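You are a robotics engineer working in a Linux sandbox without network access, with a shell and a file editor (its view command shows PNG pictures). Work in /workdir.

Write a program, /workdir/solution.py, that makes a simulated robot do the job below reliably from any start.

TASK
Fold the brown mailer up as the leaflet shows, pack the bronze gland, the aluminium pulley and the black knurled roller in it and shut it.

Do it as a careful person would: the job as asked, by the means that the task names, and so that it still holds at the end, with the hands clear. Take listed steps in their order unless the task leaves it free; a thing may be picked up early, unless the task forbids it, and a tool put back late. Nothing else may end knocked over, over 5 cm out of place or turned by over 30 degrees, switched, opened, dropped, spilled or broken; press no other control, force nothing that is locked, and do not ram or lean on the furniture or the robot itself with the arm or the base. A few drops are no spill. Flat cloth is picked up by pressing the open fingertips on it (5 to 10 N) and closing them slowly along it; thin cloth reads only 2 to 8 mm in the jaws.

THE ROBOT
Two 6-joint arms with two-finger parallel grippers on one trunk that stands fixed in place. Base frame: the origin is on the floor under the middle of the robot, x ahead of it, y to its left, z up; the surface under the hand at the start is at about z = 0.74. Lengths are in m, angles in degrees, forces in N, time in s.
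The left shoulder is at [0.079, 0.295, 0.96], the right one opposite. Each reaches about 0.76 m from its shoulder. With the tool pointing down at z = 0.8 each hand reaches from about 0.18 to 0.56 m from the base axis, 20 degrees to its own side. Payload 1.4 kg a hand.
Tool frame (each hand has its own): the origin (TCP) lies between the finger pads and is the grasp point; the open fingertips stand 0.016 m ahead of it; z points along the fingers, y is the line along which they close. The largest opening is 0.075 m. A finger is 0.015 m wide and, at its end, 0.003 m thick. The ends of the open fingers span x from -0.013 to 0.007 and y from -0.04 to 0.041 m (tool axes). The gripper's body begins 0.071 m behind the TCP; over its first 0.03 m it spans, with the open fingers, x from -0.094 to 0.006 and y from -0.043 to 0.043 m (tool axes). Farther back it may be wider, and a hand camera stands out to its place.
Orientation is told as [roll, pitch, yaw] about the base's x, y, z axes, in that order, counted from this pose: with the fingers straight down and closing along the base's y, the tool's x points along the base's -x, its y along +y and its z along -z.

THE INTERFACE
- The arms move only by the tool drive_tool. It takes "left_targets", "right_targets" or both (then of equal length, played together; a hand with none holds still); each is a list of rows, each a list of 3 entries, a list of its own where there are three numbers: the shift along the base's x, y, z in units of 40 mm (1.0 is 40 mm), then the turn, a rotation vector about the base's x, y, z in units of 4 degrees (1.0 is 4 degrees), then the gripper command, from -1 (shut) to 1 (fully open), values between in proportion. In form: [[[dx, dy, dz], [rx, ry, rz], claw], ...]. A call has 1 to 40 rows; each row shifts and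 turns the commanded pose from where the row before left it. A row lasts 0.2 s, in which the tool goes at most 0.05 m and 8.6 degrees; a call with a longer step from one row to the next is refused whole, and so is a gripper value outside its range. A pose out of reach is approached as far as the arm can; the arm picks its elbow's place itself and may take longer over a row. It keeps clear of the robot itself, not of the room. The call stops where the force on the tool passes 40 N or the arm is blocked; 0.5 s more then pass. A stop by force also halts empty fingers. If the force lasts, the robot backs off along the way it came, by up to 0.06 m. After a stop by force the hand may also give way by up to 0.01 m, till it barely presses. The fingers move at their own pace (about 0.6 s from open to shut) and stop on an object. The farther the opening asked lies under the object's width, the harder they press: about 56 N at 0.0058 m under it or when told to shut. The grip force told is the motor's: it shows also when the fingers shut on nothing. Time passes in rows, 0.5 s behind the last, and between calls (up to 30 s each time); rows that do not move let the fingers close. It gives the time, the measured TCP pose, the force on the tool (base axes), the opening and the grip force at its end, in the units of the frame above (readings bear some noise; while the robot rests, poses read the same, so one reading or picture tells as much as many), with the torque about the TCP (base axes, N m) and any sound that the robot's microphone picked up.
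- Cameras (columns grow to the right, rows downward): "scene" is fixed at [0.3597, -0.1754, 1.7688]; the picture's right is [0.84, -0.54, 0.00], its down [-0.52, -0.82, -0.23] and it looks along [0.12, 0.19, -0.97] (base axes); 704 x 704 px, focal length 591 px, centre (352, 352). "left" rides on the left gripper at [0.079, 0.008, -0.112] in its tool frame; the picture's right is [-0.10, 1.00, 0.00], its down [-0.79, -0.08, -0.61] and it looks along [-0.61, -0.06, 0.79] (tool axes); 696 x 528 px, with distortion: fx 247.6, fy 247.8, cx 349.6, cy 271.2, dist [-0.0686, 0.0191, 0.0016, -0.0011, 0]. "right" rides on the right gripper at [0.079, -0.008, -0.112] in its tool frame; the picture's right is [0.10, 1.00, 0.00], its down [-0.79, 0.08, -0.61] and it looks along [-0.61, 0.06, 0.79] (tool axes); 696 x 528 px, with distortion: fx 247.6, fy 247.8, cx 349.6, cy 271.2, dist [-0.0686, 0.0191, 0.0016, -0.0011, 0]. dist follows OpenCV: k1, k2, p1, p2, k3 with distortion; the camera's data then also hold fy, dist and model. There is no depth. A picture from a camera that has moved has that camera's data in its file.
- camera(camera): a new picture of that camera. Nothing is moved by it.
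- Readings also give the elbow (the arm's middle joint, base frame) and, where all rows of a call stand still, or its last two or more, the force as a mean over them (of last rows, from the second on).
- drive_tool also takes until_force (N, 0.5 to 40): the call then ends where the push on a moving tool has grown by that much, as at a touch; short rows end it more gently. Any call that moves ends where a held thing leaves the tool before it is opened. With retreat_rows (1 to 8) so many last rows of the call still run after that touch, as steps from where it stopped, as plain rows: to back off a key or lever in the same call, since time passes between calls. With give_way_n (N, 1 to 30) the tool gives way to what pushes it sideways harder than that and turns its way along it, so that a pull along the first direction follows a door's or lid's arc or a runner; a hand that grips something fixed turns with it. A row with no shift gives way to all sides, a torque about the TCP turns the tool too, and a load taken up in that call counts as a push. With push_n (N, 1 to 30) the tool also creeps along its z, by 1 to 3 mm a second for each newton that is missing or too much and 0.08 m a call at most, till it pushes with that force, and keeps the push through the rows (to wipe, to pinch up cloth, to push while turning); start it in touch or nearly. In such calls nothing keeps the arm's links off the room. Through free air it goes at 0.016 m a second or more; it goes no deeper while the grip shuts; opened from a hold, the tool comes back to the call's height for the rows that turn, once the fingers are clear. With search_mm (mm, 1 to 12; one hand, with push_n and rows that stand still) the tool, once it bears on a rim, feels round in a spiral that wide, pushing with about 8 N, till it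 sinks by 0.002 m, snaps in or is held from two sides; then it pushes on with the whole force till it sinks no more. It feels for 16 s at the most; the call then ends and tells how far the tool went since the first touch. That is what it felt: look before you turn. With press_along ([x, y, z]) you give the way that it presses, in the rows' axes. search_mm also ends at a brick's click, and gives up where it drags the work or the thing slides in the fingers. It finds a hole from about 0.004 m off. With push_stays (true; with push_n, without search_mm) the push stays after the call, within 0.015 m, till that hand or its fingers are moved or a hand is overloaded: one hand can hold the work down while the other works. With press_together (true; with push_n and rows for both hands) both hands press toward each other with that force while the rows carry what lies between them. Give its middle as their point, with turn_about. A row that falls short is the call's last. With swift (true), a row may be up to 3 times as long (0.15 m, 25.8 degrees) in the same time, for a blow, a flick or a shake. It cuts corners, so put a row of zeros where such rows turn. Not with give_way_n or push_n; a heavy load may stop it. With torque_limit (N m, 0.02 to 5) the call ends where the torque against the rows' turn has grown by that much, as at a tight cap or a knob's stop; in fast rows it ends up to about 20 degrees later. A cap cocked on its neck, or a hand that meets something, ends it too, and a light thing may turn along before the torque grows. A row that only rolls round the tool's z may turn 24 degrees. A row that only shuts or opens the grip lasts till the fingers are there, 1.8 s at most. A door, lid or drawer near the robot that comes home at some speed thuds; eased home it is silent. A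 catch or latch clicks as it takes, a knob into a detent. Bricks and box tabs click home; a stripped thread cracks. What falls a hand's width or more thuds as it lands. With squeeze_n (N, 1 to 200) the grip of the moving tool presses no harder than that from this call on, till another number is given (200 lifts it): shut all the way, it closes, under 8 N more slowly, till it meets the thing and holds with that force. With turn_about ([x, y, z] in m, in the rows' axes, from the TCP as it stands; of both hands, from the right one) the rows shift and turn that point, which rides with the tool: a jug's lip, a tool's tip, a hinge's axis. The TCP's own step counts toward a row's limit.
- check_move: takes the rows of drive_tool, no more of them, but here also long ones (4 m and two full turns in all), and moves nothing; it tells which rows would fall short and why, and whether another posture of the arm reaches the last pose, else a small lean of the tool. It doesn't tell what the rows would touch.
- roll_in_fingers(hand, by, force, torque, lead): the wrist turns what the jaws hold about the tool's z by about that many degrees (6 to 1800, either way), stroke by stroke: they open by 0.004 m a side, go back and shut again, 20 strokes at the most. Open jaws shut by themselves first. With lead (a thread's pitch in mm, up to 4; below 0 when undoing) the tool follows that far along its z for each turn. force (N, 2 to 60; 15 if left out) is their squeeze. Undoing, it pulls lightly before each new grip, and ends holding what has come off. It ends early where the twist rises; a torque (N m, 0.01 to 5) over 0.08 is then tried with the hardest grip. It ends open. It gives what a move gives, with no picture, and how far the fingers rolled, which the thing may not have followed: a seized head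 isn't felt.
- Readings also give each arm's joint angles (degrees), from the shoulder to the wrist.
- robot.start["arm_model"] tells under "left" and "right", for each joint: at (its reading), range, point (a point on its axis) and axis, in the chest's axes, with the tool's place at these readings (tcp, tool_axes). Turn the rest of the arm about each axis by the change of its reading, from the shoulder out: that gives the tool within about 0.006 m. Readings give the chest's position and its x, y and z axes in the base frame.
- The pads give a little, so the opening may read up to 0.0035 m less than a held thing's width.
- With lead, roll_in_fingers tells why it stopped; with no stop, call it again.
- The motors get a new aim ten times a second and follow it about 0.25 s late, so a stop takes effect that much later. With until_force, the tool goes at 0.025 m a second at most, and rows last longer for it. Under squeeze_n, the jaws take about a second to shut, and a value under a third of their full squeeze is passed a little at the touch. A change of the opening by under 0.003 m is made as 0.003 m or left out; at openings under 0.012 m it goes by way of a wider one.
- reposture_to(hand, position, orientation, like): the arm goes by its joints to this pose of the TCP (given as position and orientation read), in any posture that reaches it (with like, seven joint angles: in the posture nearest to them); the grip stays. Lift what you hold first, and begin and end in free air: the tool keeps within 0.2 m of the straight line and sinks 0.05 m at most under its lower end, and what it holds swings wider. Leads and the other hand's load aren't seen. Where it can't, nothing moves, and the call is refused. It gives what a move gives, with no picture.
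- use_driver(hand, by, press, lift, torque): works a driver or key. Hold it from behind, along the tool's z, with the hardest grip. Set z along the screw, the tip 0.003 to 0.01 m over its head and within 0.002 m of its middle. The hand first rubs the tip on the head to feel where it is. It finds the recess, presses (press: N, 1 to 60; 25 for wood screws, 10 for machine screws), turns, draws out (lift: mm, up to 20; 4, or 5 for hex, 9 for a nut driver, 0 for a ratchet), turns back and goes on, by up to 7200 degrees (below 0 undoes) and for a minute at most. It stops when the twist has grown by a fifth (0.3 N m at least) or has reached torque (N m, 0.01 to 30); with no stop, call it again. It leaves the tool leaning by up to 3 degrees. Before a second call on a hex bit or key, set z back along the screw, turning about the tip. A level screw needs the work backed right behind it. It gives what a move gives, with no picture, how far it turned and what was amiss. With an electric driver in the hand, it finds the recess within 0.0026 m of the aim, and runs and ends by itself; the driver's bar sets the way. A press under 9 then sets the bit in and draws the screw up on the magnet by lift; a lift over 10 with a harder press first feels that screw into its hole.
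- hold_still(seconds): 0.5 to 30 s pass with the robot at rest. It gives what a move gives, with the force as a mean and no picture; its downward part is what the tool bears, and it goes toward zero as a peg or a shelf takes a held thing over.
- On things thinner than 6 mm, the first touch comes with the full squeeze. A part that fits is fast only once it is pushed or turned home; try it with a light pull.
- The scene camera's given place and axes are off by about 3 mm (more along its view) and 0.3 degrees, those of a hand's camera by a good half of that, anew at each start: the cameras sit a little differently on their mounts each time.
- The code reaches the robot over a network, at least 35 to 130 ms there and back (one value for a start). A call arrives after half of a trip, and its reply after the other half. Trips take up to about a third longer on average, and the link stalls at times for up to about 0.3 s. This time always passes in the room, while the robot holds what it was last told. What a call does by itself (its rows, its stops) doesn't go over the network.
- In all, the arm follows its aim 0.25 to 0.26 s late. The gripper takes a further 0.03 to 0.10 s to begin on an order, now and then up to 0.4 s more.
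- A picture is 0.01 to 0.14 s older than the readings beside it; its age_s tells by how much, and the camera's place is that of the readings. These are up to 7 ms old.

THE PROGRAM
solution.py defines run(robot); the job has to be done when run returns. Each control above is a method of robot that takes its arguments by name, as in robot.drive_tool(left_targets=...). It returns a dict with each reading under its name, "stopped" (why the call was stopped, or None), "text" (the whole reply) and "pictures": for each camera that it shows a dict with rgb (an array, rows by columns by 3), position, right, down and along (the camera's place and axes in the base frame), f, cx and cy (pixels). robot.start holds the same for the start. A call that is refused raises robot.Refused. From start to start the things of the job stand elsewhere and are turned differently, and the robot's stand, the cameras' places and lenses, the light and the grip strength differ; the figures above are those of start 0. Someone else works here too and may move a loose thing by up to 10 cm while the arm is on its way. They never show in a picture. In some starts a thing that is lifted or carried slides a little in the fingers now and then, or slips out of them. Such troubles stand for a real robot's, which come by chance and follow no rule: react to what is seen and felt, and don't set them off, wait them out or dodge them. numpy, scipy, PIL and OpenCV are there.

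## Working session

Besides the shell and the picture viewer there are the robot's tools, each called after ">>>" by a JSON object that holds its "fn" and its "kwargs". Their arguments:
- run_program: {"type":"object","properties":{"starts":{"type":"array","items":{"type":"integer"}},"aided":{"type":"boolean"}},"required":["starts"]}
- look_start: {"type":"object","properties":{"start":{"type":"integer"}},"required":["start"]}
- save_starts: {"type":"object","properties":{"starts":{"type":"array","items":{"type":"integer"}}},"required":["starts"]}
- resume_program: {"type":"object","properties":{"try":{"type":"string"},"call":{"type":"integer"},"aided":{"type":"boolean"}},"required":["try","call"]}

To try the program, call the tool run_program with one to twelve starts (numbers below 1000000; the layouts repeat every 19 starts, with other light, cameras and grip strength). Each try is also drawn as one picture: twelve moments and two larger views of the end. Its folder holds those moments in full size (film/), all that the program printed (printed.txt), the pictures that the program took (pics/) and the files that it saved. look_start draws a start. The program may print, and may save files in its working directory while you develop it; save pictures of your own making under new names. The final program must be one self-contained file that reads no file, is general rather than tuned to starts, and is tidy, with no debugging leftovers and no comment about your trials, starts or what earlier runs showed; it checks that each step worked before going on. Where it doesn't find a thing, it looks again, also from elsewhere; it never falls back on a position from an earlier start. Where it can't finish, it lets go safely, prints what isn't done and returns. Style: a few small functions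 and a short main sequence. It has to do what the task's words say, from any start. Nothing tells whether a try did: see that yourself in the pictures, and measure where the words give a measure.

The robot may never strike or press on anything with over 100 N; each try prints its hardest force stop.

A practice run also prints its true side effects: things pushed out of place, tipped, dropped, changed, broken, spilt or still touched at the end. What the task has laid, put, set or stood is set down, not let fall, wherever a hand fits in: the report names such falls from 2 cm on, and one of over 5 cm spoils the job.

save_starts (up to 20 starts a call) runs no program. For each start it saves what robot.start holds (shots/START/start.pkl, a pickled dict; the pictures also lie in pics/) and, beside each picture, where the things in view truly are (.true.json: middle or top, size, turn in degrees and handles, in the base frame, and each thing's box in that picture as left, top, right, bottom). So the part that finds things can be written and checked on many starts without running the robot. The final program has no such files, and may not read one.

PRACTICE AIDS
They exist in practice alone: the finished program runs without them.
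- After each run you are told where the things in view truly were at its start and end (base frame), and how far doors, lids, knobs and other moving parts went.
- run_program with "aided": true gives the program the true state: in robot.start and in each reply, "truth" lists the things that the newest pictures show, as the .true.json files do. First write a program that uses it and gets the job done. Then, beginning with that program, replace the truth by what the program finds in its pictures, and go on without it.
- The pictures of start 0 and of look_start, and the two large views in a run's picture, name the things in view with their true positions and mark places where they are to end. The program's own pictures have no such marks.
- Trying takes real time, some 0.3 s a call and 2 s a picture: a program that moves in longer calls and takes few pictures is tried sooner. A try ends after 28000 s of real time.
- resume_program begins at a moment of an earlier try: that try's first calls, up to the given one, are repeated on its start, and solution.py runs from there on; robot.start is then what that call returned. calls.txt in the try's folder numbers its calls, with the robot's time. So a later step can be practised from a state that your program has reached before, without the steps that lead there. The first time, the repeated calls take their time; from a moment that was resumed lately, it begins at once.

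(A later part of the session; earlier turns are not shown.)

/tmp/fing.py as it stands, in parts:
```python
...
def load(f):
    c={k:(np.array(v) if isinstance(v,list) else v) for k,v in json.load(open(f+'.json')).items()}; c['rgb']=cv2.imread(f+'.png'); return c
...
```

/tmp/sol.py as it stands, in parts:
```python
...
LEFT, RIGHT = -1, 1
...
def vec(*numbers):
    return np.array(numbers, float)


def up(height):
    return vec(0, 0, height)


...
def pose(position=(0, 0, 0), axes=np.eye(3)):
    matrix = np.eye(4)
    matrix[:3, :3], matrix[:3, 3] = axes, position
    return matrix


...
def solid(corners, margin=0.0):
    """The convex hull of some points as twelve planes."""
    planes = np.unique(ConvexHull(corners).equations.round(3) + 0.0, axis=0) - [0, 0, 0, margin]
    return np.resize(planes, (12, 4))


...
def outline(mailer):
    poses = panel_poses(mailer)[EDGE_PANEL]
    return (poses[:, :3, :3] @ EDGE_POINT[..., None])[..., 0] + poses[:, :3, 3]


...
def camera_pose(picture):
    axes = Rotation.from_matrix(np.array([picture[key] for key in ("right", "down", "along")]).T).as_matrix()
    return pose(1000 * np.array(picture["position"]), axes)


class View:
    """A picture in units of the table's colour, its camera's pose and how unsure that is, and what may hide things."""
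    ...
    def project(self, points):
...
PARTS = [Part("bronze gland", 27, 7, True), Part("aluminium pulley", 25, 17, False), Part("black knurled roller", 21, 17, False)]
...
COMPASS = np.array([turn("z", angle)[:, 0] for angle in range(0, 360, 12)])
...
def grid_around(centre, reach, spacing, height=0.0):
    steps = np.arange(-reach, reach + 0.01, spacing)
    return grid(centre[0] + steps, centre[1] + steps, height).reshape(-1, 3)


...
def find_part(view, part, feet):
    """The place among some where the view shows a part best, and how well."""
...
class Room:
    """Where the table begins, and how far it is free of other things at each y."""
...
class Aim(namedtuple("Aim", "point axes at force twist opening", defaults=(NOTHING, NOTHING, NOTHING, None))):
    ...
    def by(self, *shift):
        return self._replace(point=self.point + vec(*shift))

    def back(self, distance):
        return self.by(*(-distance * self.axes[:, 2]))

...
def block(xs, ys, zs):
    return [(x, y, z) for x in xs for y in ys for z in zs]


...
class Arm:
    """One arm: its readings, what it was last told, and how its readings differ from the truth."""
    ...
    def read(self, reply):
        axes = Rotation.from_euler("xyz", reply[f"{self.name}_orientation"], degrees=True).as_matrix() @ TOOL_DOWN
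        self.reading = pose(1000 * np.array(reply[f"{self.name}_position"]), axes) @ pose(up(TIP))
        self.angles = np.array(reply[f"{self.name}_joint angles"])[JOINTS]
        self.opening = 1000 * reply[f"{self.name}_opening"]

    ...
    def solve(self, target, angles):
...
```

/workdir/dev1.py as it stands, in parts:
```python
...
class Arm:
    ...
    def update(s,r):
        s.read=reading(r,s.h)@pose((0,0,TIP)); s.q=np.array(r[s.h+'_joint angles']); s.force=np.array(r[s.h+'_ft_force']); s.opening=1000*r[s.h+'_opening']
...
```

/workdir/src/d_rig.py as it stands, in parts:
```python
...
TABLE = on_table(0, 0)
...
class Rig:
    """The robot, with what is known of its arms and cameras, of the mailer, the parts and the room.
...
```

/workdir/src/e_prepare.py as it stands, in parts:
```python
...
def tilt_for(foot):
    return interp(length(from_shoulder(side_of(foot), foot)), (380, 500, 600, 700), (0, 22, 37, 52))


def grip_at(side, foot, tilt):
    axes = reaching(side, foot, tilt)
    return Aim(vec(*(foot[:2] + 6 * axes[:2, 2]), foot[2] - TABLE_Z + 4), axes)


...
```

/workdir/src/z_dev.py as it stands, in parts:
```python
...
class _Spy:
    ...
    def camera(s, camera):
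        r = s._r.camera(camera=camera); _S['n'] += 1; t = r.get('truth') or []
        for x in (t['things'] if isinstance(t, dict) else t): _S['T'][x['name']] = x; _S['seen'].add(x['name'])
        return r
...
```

```bash
cd /workdir; cat src/f_fold.py src/g_shut.py; ls; cat runs/078_start19/pics/048_left.json | head -50
```

```text
# ---------------------------------------------------------------- folding in general

ELASTIC_ANGLE = 9.5
DWELL = 6.0


def fold_for(rig, rest, most):
    """How far a crease has to be folded to stay at an angle once it has sprung back."""
    return min(ELASTIC_ANGLE + rest / rig.kept_share, most)


def rest_after(rig, fold):
    return rig.kept_share * (fold - ELASTIC_ANGLE)


def stages(start, end, step):
    return np.linspace(start, end, 2 + int(abs(end - start) / step))[1:]


def sweep(rig, side, arc, angles, force, most):
    """Push a finger along an arc of aims, and learn the load from how far it lags."""
    drift = np.zeros(3)
    for number, angle in enumerate([*angles] + [angles[-1]] * 3):
        aim, ahead = arc(angle), unit(arc(angle + 1).point - arc(angle - 1).point)
        drift -= ahead * (drift @ ahead)
        rig.move(side, aim.by(*drift).pushing(*(force * ahead)), pace=12)
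        lag = aim.point - rig.here(side, aim.at).point
        if number + 1 >= len(angles) and (lag @ ahead < 2.5 or force == most):
            return
        force = np.clip(force + 0.2 * lag @ ahead, 0, most)
        drift += np.clip(0.6 * (lag - ahead * (lag @ ahead)), -4, 4)


def press_over(rig, side, arc, crease, target):
    """Press the front or back wall on from 135 degrees, which bends its ears back. Returns the angle reached."""
    outward, force, angle = -PANELS[crease].hinge[1] / -54, 5.0, 135.0
    while angle < target - 1 and force < 29:
        rig.move(side, arc(angle + 3).pushing(0, -0.25 * outward * force, -force))
        _, y, z = rig.here(side).point
        angle = 183 - np.degrees(np.arctan2(z - CARD / 2, 54 - outward * y))
        force += np.clip(0.5 * (target - angle), 1.5, 5)
    return min(angle, 165)


def hold_down(rig, side, aim, force, approach=110):
    rig.fly(side, aim.by(0, 0, 2).back(approach).opened(0), aim.by(0, 0, 4), pace=25)
    rig.move(side, aim.pushing(0, 0, -force), pace=12)


def back_away(rig, side, distance):
    here = rig.here(side)
    rig.fly(side, here, here.back(distance), pace=18)


def pinch_up(rig, side, spot, outward, squeeze, angles):
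    """With one fingertip on the floor, pinch the edge of the front or back wall and roll the hand to lift it."""
    def rolled(angle, gap):
        return Aim(vec(*spot, CARD), lean(side, 0, outward * angle, 90), (0, outward * side * gap, 0))

    gap = rig.arms[side].told_opening / 2 + 2
    rig.fly(side, rolled(-2, gap).by(0, 0, 50), rolled(-2, gap).by(0, 0, 15))
    rig.settle(side, rolled(-2, gap).by(0, 0, 6))
    force = (0, -4 * outward, -24)
    rig.move(side, rolled(-2, gap), rolled(-2, gap).pushing(0, 0, -24), rolled(-2, gap).pushing(*force))
    gap = rig.jaws(side, 0, squeeze) / 2 + 2
    require(gap > 25, "the fingers missed the wall's edge")
    for angle in angles:
        rig.move(side, rolled(angle, gap).pushing(*force)._replace(twist=vec(0.25 * outward, 0, 0)))
    return rolled(angles[-1], FULL_OPENING / 2 + 1)


def end_pinch(rig, side, pinch, way_out):
    rig.together({side: [pinch.pushing(0, 0, -12).opened(FULL_OPENING)]}, 40, squeeze_n=UNLIMITED)
    rig.fly(side, pinch, pinch.by(*way_out), pace=20)


# ---------------------------------------------------------------- the front and back walls

def fold_front(rig):
    """Fold the front wall further and further till it stays nearly upright, and so learn how the card springs back."""
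    holder = working_side(rig)
    pusher = -holder

    def arc(angle, radius=None):
        point = (55 * pusher, -54 - (radius or interp(angle, (20, 45, 130), (51, 52, 54))), interp(angle, (20, 50), (-9, -3)))
        axes = lean(pusher, interp(angle, (20, 60, 140), (58, 55, 25)), swing=interp(angle, (20, 90, 140), (95, 100, 115)))
        return Aim(on_panel("front", point, angle), axes)

    angle = rig.look()["front"]
    wedge = Aim(vec(55 * pusher, -135, 10), arc(0).axes)
    rig.fly(pusher, wedge.by(0, -55, 60).opened(0), wedge.by(0, -50, 15))
    if angle < 16:
        rig.jaws(holder, FULL_OPENING)
        pinch = pinch_up(rig, holder, (22 * holder, -47), -1, 14, (6, 12, 17, 22))
        require(rig.look({"front": 20}, 6)["front"] > 12, "the front wall did not lift")
        rig.move(pusher, wedge, arc(17), arc(23), pace=15)
        end_pinch(rig, holder, pinch, (0, 25, 35))
        angle = 23
    else:
        rig.move(pusher, wedge.by(0, 0, 0.3 * angle), arc(angle - 8), pace=15)
    hold_down(rig, holder, Aim(vec(-15 * holder, 15, CARD), lean(holder, 0, -25, 90)), 20, 35)
    target = fold_for(rig, 82, 162) if rig.kept_share else 100
    for _ in range(4):
        sweep(rig, pusher, arc, stages(angle, min(target, 140), 16), 5, 9)
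        if target > 138:
            press_over(rig, pusher, arc, "front", target)
        rig.wait(DWELL)
        folded = rig.look({"front": target, **dict.fromkeys(ears("front"), min(0, 2.5 * (138 - target)))})["front"]
        require(folded > 60, "the finger slipped off the front wall")
        angle = 0.45 * folded
        rig.move(pusher, *map(arc, stages(folded, angle, 20)), pace=25)
        rest = rig.look({"front": 0.6 * folded, **dict.fromkeys(ears("front"), rig.mailer["left front ear"] / 2)}, 15)["front"]
        rig.kept_share = np.clip(rest / (folded - ELASTIC_ANGLE), 0.4, 0.95)
        if rest > 77 or target > 160:
            break
        target = max(fold_for(rig, 83, 162), folded + 5)
    rig.fly(pusher, arc(angle, 90), Aim(vec(100 * pusher, -230, 130), lean(pusher, 30, swing=80)))
    back_away(rig, holder, 110)
    require(rig.look({"front": rest}, 4)["front"] > 66, "the front wall does not stay up")


def ears(wall):
    return [f"{word} {wall} ear" for word in SIDES.values()]


def front_grip(side, angle, x=40, out=35):
    return Aim(on_panel("front", (side * x, -96, 0), angle), lean(side, out, 90 - angle, 90))


def grip_front(rig, side, squeeze=30, **posture):
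    grip = front_grip(side, np.clip(rig.mailer["front"], 78, 98), **posture)
    rig.fly(side, grip.by(0, 0, 80).opened(36), grip.by(0, 0, 40))
    rig.settle(side, grip)
    require(rig.jaws(side, 0, squeeze) > 1.0, "the fingers missed the front wall")


def let_go_upward(rig, side, opening, height=55):
    here = rig.here(side)
    rig.move(side, here, pace=25)
    rig.jaws(side, opening)
    rig.fly(side, here.by(0, 0, height), pace=20)


def carry(rig):
    """Take the mailer by its front wall and bring it to the station, with the lid away from the robot."""
    for _ in range(4):
        way = way_to(rig, STATION)
        if arrived(way, 10, 4):
            return
        side = working_side(rig)
        grip_front(rig, side, 15, x=25, out=8)
        frames, here = frames_along(rig, way), rig.here(side)
        rig.move(side, *[here.carried(np.linalg.inv(frames[0]) @ frame) for frame in frames[1:]], pace=20)
        expect_at(rig, frames[-1])
        let_go_upward(rig, side, 36, 70)
        stand_by(rig)
        rig.look({"front": rig.mailer["front"]}, 6, drift=12)
    raise Failed("the mailer does not follow the hand")


def raise_back(rig):
    """Lift the back wall, with the lid on it, far enough for a finger to get behind."""
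    def arc(angle, x=-62):
        return Aim(on_panel("back", (x, 240, -8), angle), lean(LEFT, 60, swing=interp(angle, (0, 60, 100), (22, 5, -5))))

    angle = rig.look()["back"]
    if angle > 28:
        return
    rig.fly(LEFT, Aim(vec(-200, 100, 110), arc(0).axes, opening=0), Aim(vec(-130, 235, 60), arc(0).axes))
    if angle < 9:
        rig.jaws(RIGHT, 70)
        pinch = pinch_up(rig, RIGHT, (109, 48.9), 1, 18, (8, 15, 20))
        require(rig.look({"back": 13, "right back ear": 6}, 5)["back"] > 8, "the back wall did not lift")
        rig.move(LEFT, arc(6, -120), arc(6), arc(13), pace=20)
        end_pinch(rig, RIGHT, pinch, (5, -25, 45))
    else:
        rig.move(LEFT, arc(angle - 4, -120), arc(angle - 4), pace=20)
    hold_down(rig, RIGHT, Aim(vec(55, -10, CARD), lean(RIGHT, 30, 8, 90)), 15, 60)
    fold = fold_for(rig, 48, 92)
    rig.move(LEFT, *map(arc, stages(15, fold, 15)), pace=20)
    rig.fly(LEFT, *map(arc, stages(fold, 30, 15)), arc(30, -130), pace=25)
    back_away(rig, RIGHT, 110)
    stand_by(rig)
    require(rig.look({"back": 42, **dict.fromkeys(ears("back"), 0)})["back"] > 28, "the back wall does not stay raised")


def fold_back(rig):
    """Fold the back wall over so far that it will stay upright."""
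    def arc(angle):
        point = (-55, 54 + interp(angle, (95, 130), (190, 56)), interp(angle, (95, 130), (-8, -3)))
        axes = lean(LEFT, interp(angle, (45, 95, 130, 170), (68, 62, 30, 20)), 0, interp(angle, (95, 135), (0, 80)),
                    interp(angle, (45, 90, 120, 170), (8, -8, -25, -10)))
        return Aim(on_panel("back", point, angle), axes)

    def beside(angle):
        return Aim(arc(angle).point - (55, 0, 0), lean(LEFT, 62, swing=20), opening=0)

    start, target = min(rig.look()["back"], 90) - 10, fold_for(rig, 93, 159)
    hold_down(rig, RIGHT, Aim(vec(185, 0, CARD), lean(RIGHT, 35)), 20)
    rig.move(LEFT, beside(start), *map(arc, [start, *stages(start, min(target, 100), 16)]), pace=20)
    if target > 136:
        rig.move(LEFT, *map(arc, (110, 120, 130, 138)), pace=20)
        target = press_over(rig, LEFT, arc, "back", target)
    else:
        sweep(rig, LEFT, arc, stages(100, target, 10), 2, 8)
    rig.wait(DWELL + 4)
    rig.fly(LEFT, arc(target), *map(arc, stages(target, 76, 10)), beside(76), pace=25)
    back_away(rig, RIGHT, 70)
    stand_by(rig)
    cammed = dict.fromkeys(ears("back"), min(0, 2 * (138 - target)))
    require(rig.look({"back": 92, "lid": 0, **cammed}, drift=5)["back"] > 80, "the back wall does not stay up")


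def set_back_upright(rig, side=RIGHT):
    """Nudge the back wall till it stands just short of upright, where the side walls pass both it and the wings."""
    extra = 0.0
    for _ in range(5):
        angle = rig.mailer["back"]
        if 85 < angle < 90.7:
            return
        way = np.sign(88 - angle)

        def arc(at, x=60):
            axes = lean(side, 62, swing=interp(at, (45, 100), (15, -5))) if way > 0 else lean(side, 30, 56)
            return Aim(on_panel("back", (side * x, 204, -5 * way), at), axes, opening=0)

        clear = angle - 12 * way
        rig.fly(side, arc(clear, 200), arc(clear))
        for _ in range(3):
            rig.move(side, arc(88 + way * (extra - 1.5)).pushing(0, -0.7 * way, 0), pace=8)
            rig.move(side, arc(88 - 14 * way), pace=15)
            angle = rig.look({"back": 88}, 5, sides=(-side,))["back"]
            if way * (88 - angle) < 2.5:
                break
            extra += way * (88 - angle)
        rig.fly(side, arc(88 - 14 * way, 200))
        stand_by(rig, [side])
        extra = 0.0
    raise Failed("the back wall does not stay upright")


# ---------------------------------------------------------------- the ears

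def hold_by_front(rig, side, angle):
    """Grip the front wall, stand it at an angle, draw the mailer to the station and press it down."""
    grip_front(rig, side)
    frames = frames_along(rig, way_to(rig, STATION))
    expect_at(rig, frames[-1])
    rig.move(side, front_grip(side, angle), front_grip(side, angle), front_grip(side, angle).pushing(0, 0, -14), pace=12)
    rig.look({"front": angle}, 4, drift=max(3, length(difference(frames[0], frames[-1])) / 2))


def fold_back_ear(rig, side, target):
    name, wall = f"{SIDES[side]} back ear", min(rig.mailer["back"], 90)

    def arc(angle):
        point = (side * interp(angle, (120, 170), (136, 132)), interp(angle, (0, 40, 90), (65, 67, 78)), -4)
        axes = lean(side, interp(angle, (120, 170), (60, 52)), swing=interp(angle, (0, 90, 140, 175), (0, 5, 30, 55)))
        return Aim(on_panel(name, point, angle, interp(angle, (30, 90, 140), (wall, min(wall, 89), 78))), axes)

    way_in = ((220, 20, 100), (190, 116, 50), (113, 116, 16), (116, 88, 13))
    rig.fly(side, *[Aim(vec(side * x, y, z), arc(0).axes, opening=0) for x, y, z in way_in], pace=25, trust=0)
    sweep(rig, side, arc, stages(-45, target, 19), 2, 5)
    rig.wait(DWELL)
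    rig.fly(side, *map(arc, stages(target, 75, 20)), arc(75).by(side * 50, -10, 60), pace=25)
    return rig.look({name: rest_after(rig, target), "back": 82})[name]


def fold_front_ear(rig, side, target, opening=55):
    name, wall = f"{SIDES[side]} front ear", rig.mailer["front"]

    def arc(angle):
        axes = lean(side, 40, 0, 90, interp(angle, (0, 90), (15, 0)))
        return Aim(on_panel(name, (side * 133, -85, -4), angle, wall), axes, (0, -side * (opening / 2 + 1), 0), opening=opening)

    start = min(rig.mailer[name], 85) - 25
    rig.fly(side, arc(start).by(side * 40, 0, 100), arc(start).by(0, 0, 70), arc(start))
    sweep(rig, side, arc, stages(start, target, 22), 1.5, 5)
    rig.wait(DWELL)
    rig.fly(side, *map(arc, stages(target, 72, 20)), arc(72).by(0, 0, 70), pace=25)
    return rig.look({name: rest_after(rig, target)})[name]


def fold_ears(rig, side):
    """Fold both ears of one side in, while the other hand holds the front wall."""
    hold_by_front(rig, -side, 84)
    for wall, fold in (("back", fold_back_ear), ("front", fold_front_ear)):
        target = fold_for(rig, 98, 176)
        for _ in range(3):
            if rig.mailer[f"{SIDES[side]} {wall} ear"] < 87:
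                target = min(176, target + max(0, 98 - fold(rig, side, target)) / rig.kept_share)
        require(rig.mailer[f"{SIDES[side]} {wall} ear"] > 82, f"the {SIDES[side]} {wall} ear does not stay in")
    let_go_upward(rig, -side, 30)
    stand_by(rig)
    rig.look({"front": 84}, 4)


# ---------------------------------------------------------------- the double side walls

def side_wall(side, outer, top, inner):
    return {f"{SIDES[side]} {name}": angle for name, angle in (("outer", outer), ("top", top), ("inner", inner))}


def straddle(side, x=94, z=22):
    """The fingers on both sides of a double wall, with the palm on its top."""
    axes, palm = lean(side, 0, 46), vec(6, 0, -75)
    return Aim(vec(side * x, 32, z) + axes @ palm, axes, palm)


def lift_side_wall(rig, side):
    """Tip the mailer so that a finger gets under the flat side wall, set it down again and raise the wall."""
    def arc(angle):
        point = on_panel(f"{SIDES[side]} outer", (side * 216.3, -5, interp(angle, (20, 50), (-9, -3))), angle)
        return Aim(point, lean(side, interp(angle, (20, 50, 90), (58, 50, 25)), interp(angle, (20, 60, 90), (0, 20, 30))))

    if f"{SIDES[-side]} inner" in rig.locked:
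        rig.fly(-side, straddle(-side).by(0, -20, 70).opened(40), straddle(-side).by(0, -10, 35))
        rig.settle(-side, straddle(-side, z=28))
        rig.move(-side, straddle(-side).pushing(0, 0, -12))
        require(rig.jaws(-side, 0, 25) > 5, "the fingers missed the double wall")
        grip, tipping = straddle(-side, 95, 23), pose(up(6)) @ about((-100 * side, 0, 0), turn("y", -6 * side))
    else:
        hold_by_front(rig, -side, 90)
        grip, tipping = front_grip(-side, 90), pose(up(10)) @ about((0, 54, 0), turn("x", -9) @ turn("y", -3 * side))
    wedge = Aim(vec(side * 255, -5, 12), arc(0).axes, opening=0)
    rig.together({-side: [grip, grip.carried(tipping)], side: [wedge.by(-side * 35, -15, 140), wedge.by(side * 7, 0, 58)]}, 20)
    rig.move(side, wedge, wedge.by(-side * 35, 0, 0), pace=15)
    rig.together({-side: [grip, grip.pushing(0, 0, -13)], side: [arc(17), arc(22)]})
    require(rig.look(side_wall(side, 14, 7, 6), 6, drift=4)[f"{SIDES[side]} outer"] > 7, "the finger did not get under the side wall")
    rig.move(side, *map(arc, (35, 50, 65, 80, 90)), pace=15)
    require(rig.look(side_wall(side, 83, 8, 7), 8)[f"{SIDES[side]} outer"] > 70, "the side wall did not come up")


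def roll_side_wall(rig, side):
    """With one finger behind the raised wall, roll its inner half over the ears and down."""
    def rolling(x, z, out, push=(0, 0), opening=48):
        point = vec(side * x, interp(z, (30, 100), (28, 10)), z)
        axes = lean(side, out, interp(z, (30, 100), (46, 35)))
        return Aim(point, axes, (0, side * opening / 2, 0), vec(side * push[0], 0, push[1]), opening=opening)

    rig.move(side, *[rolling(101, 116, 25, opening=opening) for opening in (10, 20, 30, 40, 48)])
    rig.move(side, rolling(85, 112, 25, (-2.5, 0)), rolling(70, 99, 25, (-2, -2)), rolling(66, 78, 25, (-1, -4)),
             rolling(65, 68, 25, (0, -4.5)), pace=8)
    rig.move(side, rolling(56, 65, 25, (-2, -4)), rolling(54, 47, 15, (-2, -3)), pace=8)
    rig.move(side, rolling(53, 32, 8, (-2, -2)), pace=8)
    for opening in (34, 21):
        rig.jaws(side, opening)
        rig.move(side, straddle(side, 99 - opening / 2, 28), pace=8)


def seat_side_wall(rig, side):
    """Squeeze the double wall, ease the grip and press on its top till the tabs click into the floor."""
    rig.clicks = 0
    for _ in range(3):
        rig.jaws(side, 0, 30)
        rig.move(side, straddle(side, z=27), pace=8)
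        rig.jaws(side, 14)
        rig.jaws(side, 0, 10)
        for force in (12, 20, 25):
            rig.move(side, straddle(side).pushing(0, 0, -force), pace=8)
            if rig.clicks >= 2:
                return
        rig.move(side, straddle(side, z=28), pace=15)
        rig.jaws(side, 20)


def leave_side_wall(rig, side):
    rig.move(side, straddle(side, z=27), pace=25)
    rig.jaws(side, 50)
    rig.fly(side, straddle(side).by(0, -20, 78), pace=20)


def close_side(rig, side):
    """Raise one side wall, roll it in over the ears and lock it."""
    first = f"{SIDES[-side]} inner" not in rig.locked
    if first:
        set_back_upright(rig, side)
    lift_side_wall(rig, side)
    roll_side_wall(rig, side)
    seat_side_wall(rig, side)
    leave_side_wall(rig, side)
    let_go_upward(rig, -side, 30) if first else leave_side_wall(rig, -side)
    stand_by(rig)
    closed = {**side_wall(side, 90, 80, 99), f"{SIDES[side]} back ear": 90, f"{SIDES[side]} front ear": 90}
    rig.mailer = {**rig.mailer, **closed}
    seen = rig.look({**side_wall(side, 90, 80, 99), "front": 90, "back": 90}, 5, drift=5)
    require(rig.clicks or abs(seen[f"{SIDES[side]} outer"] - 90) < 3, f"the {SIDES[side]} wall did not lock")
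    rig.mailer = {**rig.mailer, **closed}
    rig.locked |= set(closed)


# ---------------------------------------------------------------- packing

PLACES = dict(zip(PARTS, ((-1, -20, 16, 46), (1, 22, 16, 45), (0, 0, -20, 0))))


def pack(rig, part):
    """Set a part down in the open mailer. The large ones are then pushed along to make room."""
    way, x, y, end = PLACES[part]
    side, tilt = pick_up(rig, part, 33 if way else 18)
    grip = Aim(vec(x, y + 3, CARD + 5), lean(side, 0, tilt))
    del rig.feet[part]
    rig.move(side, rig.here(side).by(0, 0, 10), Aim(vec(side * 190, -20, 45), grip.axes), pace=30)
    rig.move(side, Aim(vec(side * 150, -15, 105), grip.axes), grip.by(0, -12, 97), grip.by(0, 0, 45), pace=30)
    if holds(rig, side, part):
        miss = (grip.point - rig.here(side).point) * (1, 1, 0)
        rig.move(side, grip.by(*miss).by(0, 0, 15), grip.by(*miss))
    rig.jaws(side, 2 * part.radius + 7)
    rig.fly(side, grip.by(0, 0, 28), pace=12)
    if way:
        behind = Aim(vec(x - way * (part.radius + 10), y + 1, 10), grip.axes)
        rig.jaws(side, 0)
        rig.move(side, behind.by(0, 0, 25), behind, behind.by(way * (end + 7) - x, 0, 0).pushing(way, 0, 0))
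        rig.move(side, behind.by(way * (end + 1) - x, 0, 20), pace=12)
    rig.fly(side, Aim(vec(0, -15, 125), grip.axes), pace=25)
    stand_by(rig, [side])
    rig.look()
    require(is_packed(rig, part), f"the {part.name} is not in the mailer")


def is_packed(rig, part):
    floor = place(frame_of(rig.mailer) @ pose(up(CARD - TABLE_Z)), grid(np.arange(-70, 71, 3.0), np.arange(-33, 34, 3.0)).reshape(-1, 3))
    return part in find_parts([rig.view(), rig.view(LEFT), rig.view(RIGHT)], floor, 0.42)


# ---------------------------------------------------------------- the lid

def lid_grip(side):
    return Aim(vec(side * 72, 53, 128), lean(side, 68, 0, 90))


def hold_lid(rig, side):
    rig.fly(side, Aim(vec(side * 210, 10, 150), lean(side, 40, 10, 45), opening=34), lid_grip(side).back(95), lid_grip(side).back(40))
    rig.settle(side, lid_grip(side))
    require(rig.jaws(side, 0, 45) > 1.0, "the fingers missed the lid")
    rig.move(side, lid_grip(side).pushing(0, 0, -8))
    rig.look()


def release_sideways(rig, side, aim, opening):
    rig.move(side, aim, pace=25)
    rig.jaws(side, opening)
    rig.fly(side, aim.back(100), pace=18)


def fold_flap(rig):
    def arc(angle, x=45):
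        point = on_panel("flap", (x, 271.5, interp(angle, (0, 90), (-7, -3))), angle, 0, 90)
        return Aim(point, lean(RIGHT, interp(angle, (0, 90), (62, 52)), interp(angle, (60, 125), (0, 45))), opening=0)

    target = fold_for(rig, 75, 140)
    for _ in range(3):
        start = rig.mailer["flap"] - 25
        if start > 42:
            return
        rig.fly(RIGHT, Aim(vec(200, 20, 200), arc(0).axes, opening=0), arc(start, 170), arc(start))
        sweep(rig, RIGHT, arc, stages(start, target, 20), 1.5, 6)
        rig.wait(DWELL)
        rig.fly(RIGHT, *map(arc, stages(target, 45, 20)), arc(45, 170), pace=25)
        target = min(target + (75 - rig.look({"flap": 75})["flap"]) / rig.kept_share, 145)
    raise Failed("the flap does not stay folded")


def wing_pinch(side, angle=0):
    """Both a folded wing and the lid between the fingers, with the lid at an angle."""
    grip = Aim(vec(side * 57, 51, 114.5), lean(side, interp(angle, (15, 60), (70, 72)), 0, 90))
    return grip.carried(about((0, 54, 67.5), turn("x", angle)))


def fold_wing(rig, side, opening=58):
    """Sweep a wing round with one finger of the open hand, then pinch it to the lid."""
    name = f"{SIDES[side]} wing"

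    def arc(angle):
        point = on_panel(name, (side * 127, interp(angle, (0, 90), (162.5, 168.5)), -4), angle, 0, 90)
        axes = lean(side, 70, 0, 90, interp(angle, (0, 90), (10, 0)))
        return Aim(point, axes, (0, side * (opening / 2 + 1), 0), opening=opening)

    rig.fly(side, arc(0).by(side * 73, -8, 40), arc(0).by(side * 58, 14, 15), arc(0).by(0, 14, 0))
    rig.move(side, *[arc(angle).pushing(*(2.5 * unit(arc(angle + 1).point - arc(angle).point))) for angle in range(0, 141, 20)], pace=12)
    rig.move(side, wing_pinch(side), pace=8)
    require(rig.jaws(side, 0, 28) > 4, f"the {name} is not between the fingers")
    rig.move(side, wing_pinch(side).pushing(0, 0, -8))
    rig.look({name: 172}, 4)


def crease_lid(rig):
    """Bend the lid forward by its pinched wings, so that it will shut without pushing the mailer away."""
    def bent(side, angle, force):
        push = force * turn("x", angle) @ (0, -1, 0) - up(interp(angle, (0, 40), (5, 1)))
        return wing_pinch(side, angle).pushing(*push)

    rig.together({side: [bent(side, angle, 1) for angle in (10, 20, 30, 40, 48)] for side in SIDES})
    rig.wait(DWELL)
    rest = rest_after(rig, 48)
    rig.together({side: [bent(side, 38, 0), wing_pinch(side, rest)] for side in SIDES})
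    for side in SIDES:
        rig.jaws(side, 44)
    rig.fly_together({side: [wing_pinch(side, rest).back(100)] for side in SIDES}, 15)
    rig.look({"lid": rest, **{f"{word} wing": rest_after(rig, 172) for word in SIDES.values()}})


def fold_lid_parts(rig):
    """Fold the flap and the wings while one hand or the other holds the lid."""
    hold_lid(rig, LEFT)
    fold_flap(rig)
    fold_wing(rig, RIGHT)
    release_sideways(rig, LEFT, lid_grip(LEFT), 30)
    fold_wing(rig, LEFT)
    crease_lid(rig)
    require(min(rig.mailer[f"{word} wing"] for word in SIDES.values()) > 88, "a wing does not stay folded")


def shut(rig):
    """Push the lid down with one hand while the other guides the flap in behind the front wall."""
    def on_lid(angle, x=-15):
        axes = lean(LEFT, interp(angle, (0, 50, 90), (62, 50, 35)), interp(angle, (50, 90), (0, 10)), 0, interp(angle, (0, 40), (4, 0)))
        return Aim(on_panel("lid", (x, 205, -interp(angle, (50, 90), (7, 3))), angle, 90), axes, opening=0)

    def pressed(angle, force):
        return on_lid(angle).pushing(*(force * turn("x", angle) @ (0, -1, 0)))

    def on_flap(angle, lid=50, gap=4):
        return Aim(on_panel("flap", (20, 266.5, -gap), angle, lid, 90), lean(RIGHT, 46, 11, 90, 8))

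    start, flap, aside = min(rig.mailer["lid"], 45), rig.mailer["flap"], Aim(vec(180, -60, 150), lean(RIGHT, 48, 0, 90), opening=0)
    rig.fly_together({LEFT: [Aim(vec(-190, 50, 160), lean(LEFT, 58, 10, 0, 10), opening=0), on_lid(start - 18, -110), on_lid(start - 12)],
                      RIGHT: [aside]})
    sweep(rig, LEFT, on_lid, (start, (start + 50) / 2, 50), 0.5, 3)
    rig.look({"lid": 47}, 5)
    rig.move(RIGHT, on_flap(flap - 9, gap=28)._replace(axes=aside.axes), on_flap(flap - 5, gap=12), pace=20)
    sweep(rig, RIGHT, on_flap, stages(flap - 10, 112, 14), 1, 5)
    rig.together({RIGHT: [on_flap(112, 54).pushing(0, 3, 0)], LEFT: [pressed(54, 2)]}, 8)
    rig.move(LEFT, *[pressed(angle, 2.5) for angle in (58, 62, 68)], pace=8)
    rig.fly(RIGHT, Aim(vec(35, -70, 95), on_flap(112).axes), aside, pace=20)
    rig.look({"lid": 63, "flap": 107}, 5)
    rig.move(LEFT, *[pressed(angle, 4) for angle in (75, 83, 90)], pressed(90, 12), pace=8)
    rig.wait(DWELL)
    rig.fly(LEFT, on_lid(90), on_lid(90).by(-15, 0, 60), pace=20)
    stand_by(rig)
    rig.wait(DWELL)
    require(rig.look({"lid": 90, "flap": 88}, 5)["lid"] > 87, "the lid does not stay shut")
__pycache__
build.sh
c2.py
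c3.py
c4.py
cal.py
dev0.py
dev1.py
dry.py
dry2.py
e.py
fit0.py
geo.py
hand.py
mk.sh
mont.py
off.py
oldset.py
pics
rect.py
res.py
runs
shots
solution.py
src
start0
state.py
v
{"position": [0.611, 0.2858, 0.8075], "right": [0.1311, 0.9903, 0.0453], "down": [0.044, -0.0514, 0.9977], "along": [0.9904, -0.1287, -0.0503], "f": 247.6, "cx": 349.6, "cy": 271.2, "fy": 247.8, "dist": [-0.0686, 0.0191, 0.0016, -0.0011, 0], "model": "radial", "age_s": 0.037}
```

```bash
cd /workdir; cat > ld.py <<'E'
"""offline helpers: load states and pictures of a run"""
import pickle, json, glob, sys, numpy as np, importlib.util, os, cv2
from PIL import Image
src=''.join(open(f'/workdir/src/{n}.py').read() for n in 'a_geometry b_vision b2_room c_arms d_rig e_prepare f_fold g_shut h_main'.split())
exec(src)
np.set_printoptions(precision=2, suppress=True, linewidth=200)
def rundir(n): 
    g=sorted(glob.glob(f'/workdir/runs/{int(n):03d}_*')) if str(n).isdigit() else sorted(glob.glob(f'/workdir/runs/{n}*')); return g[0]
def pic(run, name):
    d=rundir(run)+'/pics/'+name; p=json.load(open(d+'.json')); p['rgb']=np.array(Image.open(d+'.png').convert('RGB')); return p
def states(run): return pickle.load(open(rundir(run)+'/states.pkl','rb'))
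def rig_at(run, step):
    d,n=pickle.loads(states(run)['states'][step][2]); rig=Rig.__new__(Rig); rig.__dict__.update(d); rig.arms={}
    for s,x in d['arms'].items(): rig.arms[s]=Arm.__new__(Arm); rig.arms[s].__dict__.update(x)
    rig.feet={p:d['feet'][p.name] for p in PARTS if p.name in d['feet']}
    if d['room']: rig.room=Room.__new__(Room); rig.room.__dict__.update(d['room'])
    return rig
E
cat > /tmp/t1.py <<'E'
exec(open('/workdir/ld.py').read())
rig=rig_at(78,3); arm=rig.arms[LEFT]; p=pic(78,'048_left')
foot=rig.feet[PARTS[1]]; side=LEFT; tilt=tilt_for(foot)
above=grip_at(side,foot,tilt).back(25).by(0,0,35)
ang=arm.solve(TABLE@pose(above.point,above.axes),arm.angles)
v=View(p,rig.tables['left'],arm.camera(camera_pose(p),ang,arm.errors),(1,.3),[solid(block((0,1),(0,1),(0,1)))])
print(foot, v.project(foot[None]), v.pose)
for part in PARTS: print(part.name, find_part(v,part,grid_around(foot,130,4)))
im=p['rgb'].copy()
f,_=find_part(v,PARTS[1],grid_around(foot,130,4))
for ff,c in ((foot,(255,0,0)),(f,(0,0,255))):
  for h in (0,17):
    for q in v.project(ff+25*COMPASS+up(h)): cv2.circle(im,(int(q[0]),int(q[1])),1,c,-1)
Image.fromarray(im[50:250,230:450]).resize((880,800)).save('v/a.png')
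E
python3 /tmp/t1.py
```

```text
[771. 264. 740.] [[339.3  165.61]] [[  0.1    0.     0.99 608.43]
 [  0.99  -0.07  -0.1  282.46]
 [  0.07   1.    -0.01 812.56]
 [  0.     0.     0.     1.  ]]
bronze gland (array([838., 136., 740.]), np.float32(0.3411648))
aluminium pulley (array([711., 371., 740.]), np.float32(0.2525218))
black knurled roller (array([715., 270., 740.]), np.float32(0.29791197))
```

View /workdir/v/a.png

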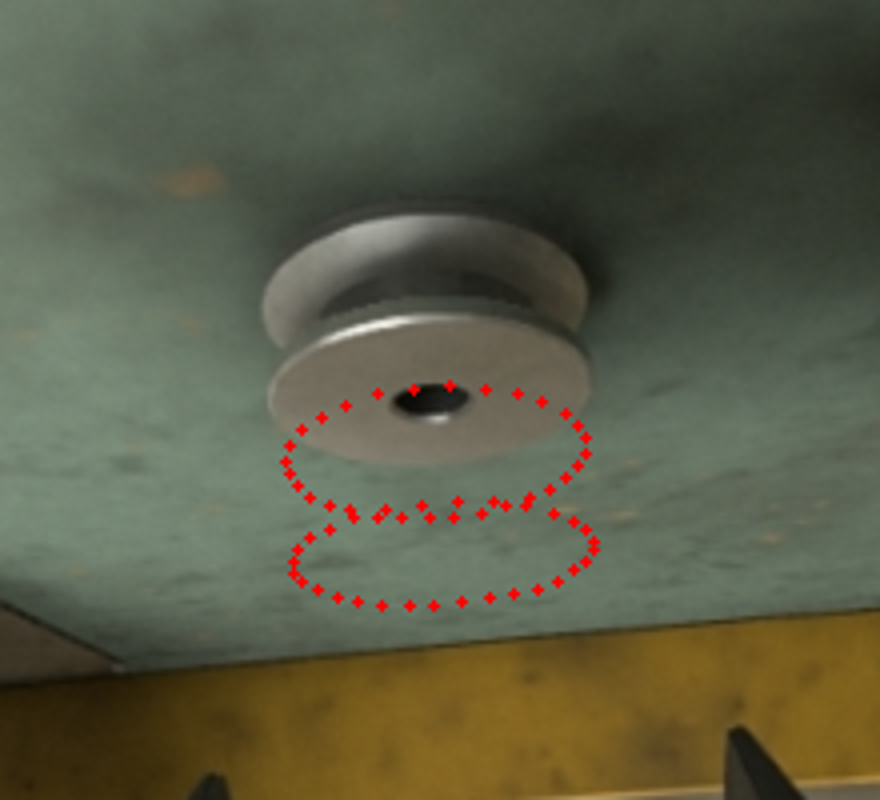

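```bash
cd /workdir; sed -n '/===== 3/,/\[47 /p' runs/078_start19/log.txt | cut -c1-200; sed -n 44,50p runs/078_start19/calls.txt | cut -c1-400
```

```text
[39 t45] ===== 3 put the aluminium pulley aside k None
[40 t49]   mv fly_together<fly l [756.  264.8  54.4] e[ 0.1  2.5 -1.2]
[41 t49] PARTS see_again<pick_up
[42 t53]   mv fly_together<stand_aside l [250. 430. 200.] e[3.4 1.4 1.5] r [ 250. -430.  200.] e[ 1.6  3.3 -4.1]
[45 t53] PARTS whereabouts<pick_up bronz [364. 440.] e[-1.  4.] black [ 631. -305.] e[-1.  2.] alumi [770. 264.] e[0. 3.]
[46 t60]   mv fly_together<fly l [755.  264.8  54.4] e[0.4 0.8 3.1]
[47 t60] PARTS see_again<pick_up
44 52.8 s camera
45 52.9 s camera
46 59.5 s drive_tool
47 59.6 s camera
48 63.1 s drive_tool
49 63.2 s camera
50 63.3 s camera
```

```bash
cd /workdir; cat >> /tmp/t1.py <<'E'
im=p['rgb'].copy()
for vv,c in ((v,(255,0,0)),(View(p,rig.tables['left'],camera_pose(p),(1,.3),v.hiding),(0,0,255))):
  for q in vv.project(outline(rig.mailer)): cv2.circle(im,(int(q[0]),int(q[1])),1,c,-1)
  for h in (0,17):
    for q in vv.project(vec(770,261,740)+25*COMPASS+up(h)): cv2.circle(im,(int(q[0]),int(q[1])),1,c,-1)
  for z in (740,):
    for y in range(0,600,10):
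      for x in (850,900,950):
        q=vv.project(vec(x,y,z)[None])[0]; cv2.circle(im,(int(q[0]),int(q[1])),1,c,-1)
s=pic(78,'050_scene')['rgb']
Image.fromarray(np.vstack([np.pad(im,((0,0),(0,8),(0,0))),s[:500]])).save('v/a.png')
print(ang, arm.errors)
E
python3 /tmp/t1.py | tail -2
```

```text
black knurled roller (array([715., 270., 740.]), np.float32(0.29791197))
[ 2.91 74.   40.22 13.77 90.01  0.  ] [ 0.78 -0.63  0.86 -2.63  2.51  0.17 -9.13  1.76  1.7   0.62 -0.23  0.65  0.    0.06  0.01]
```

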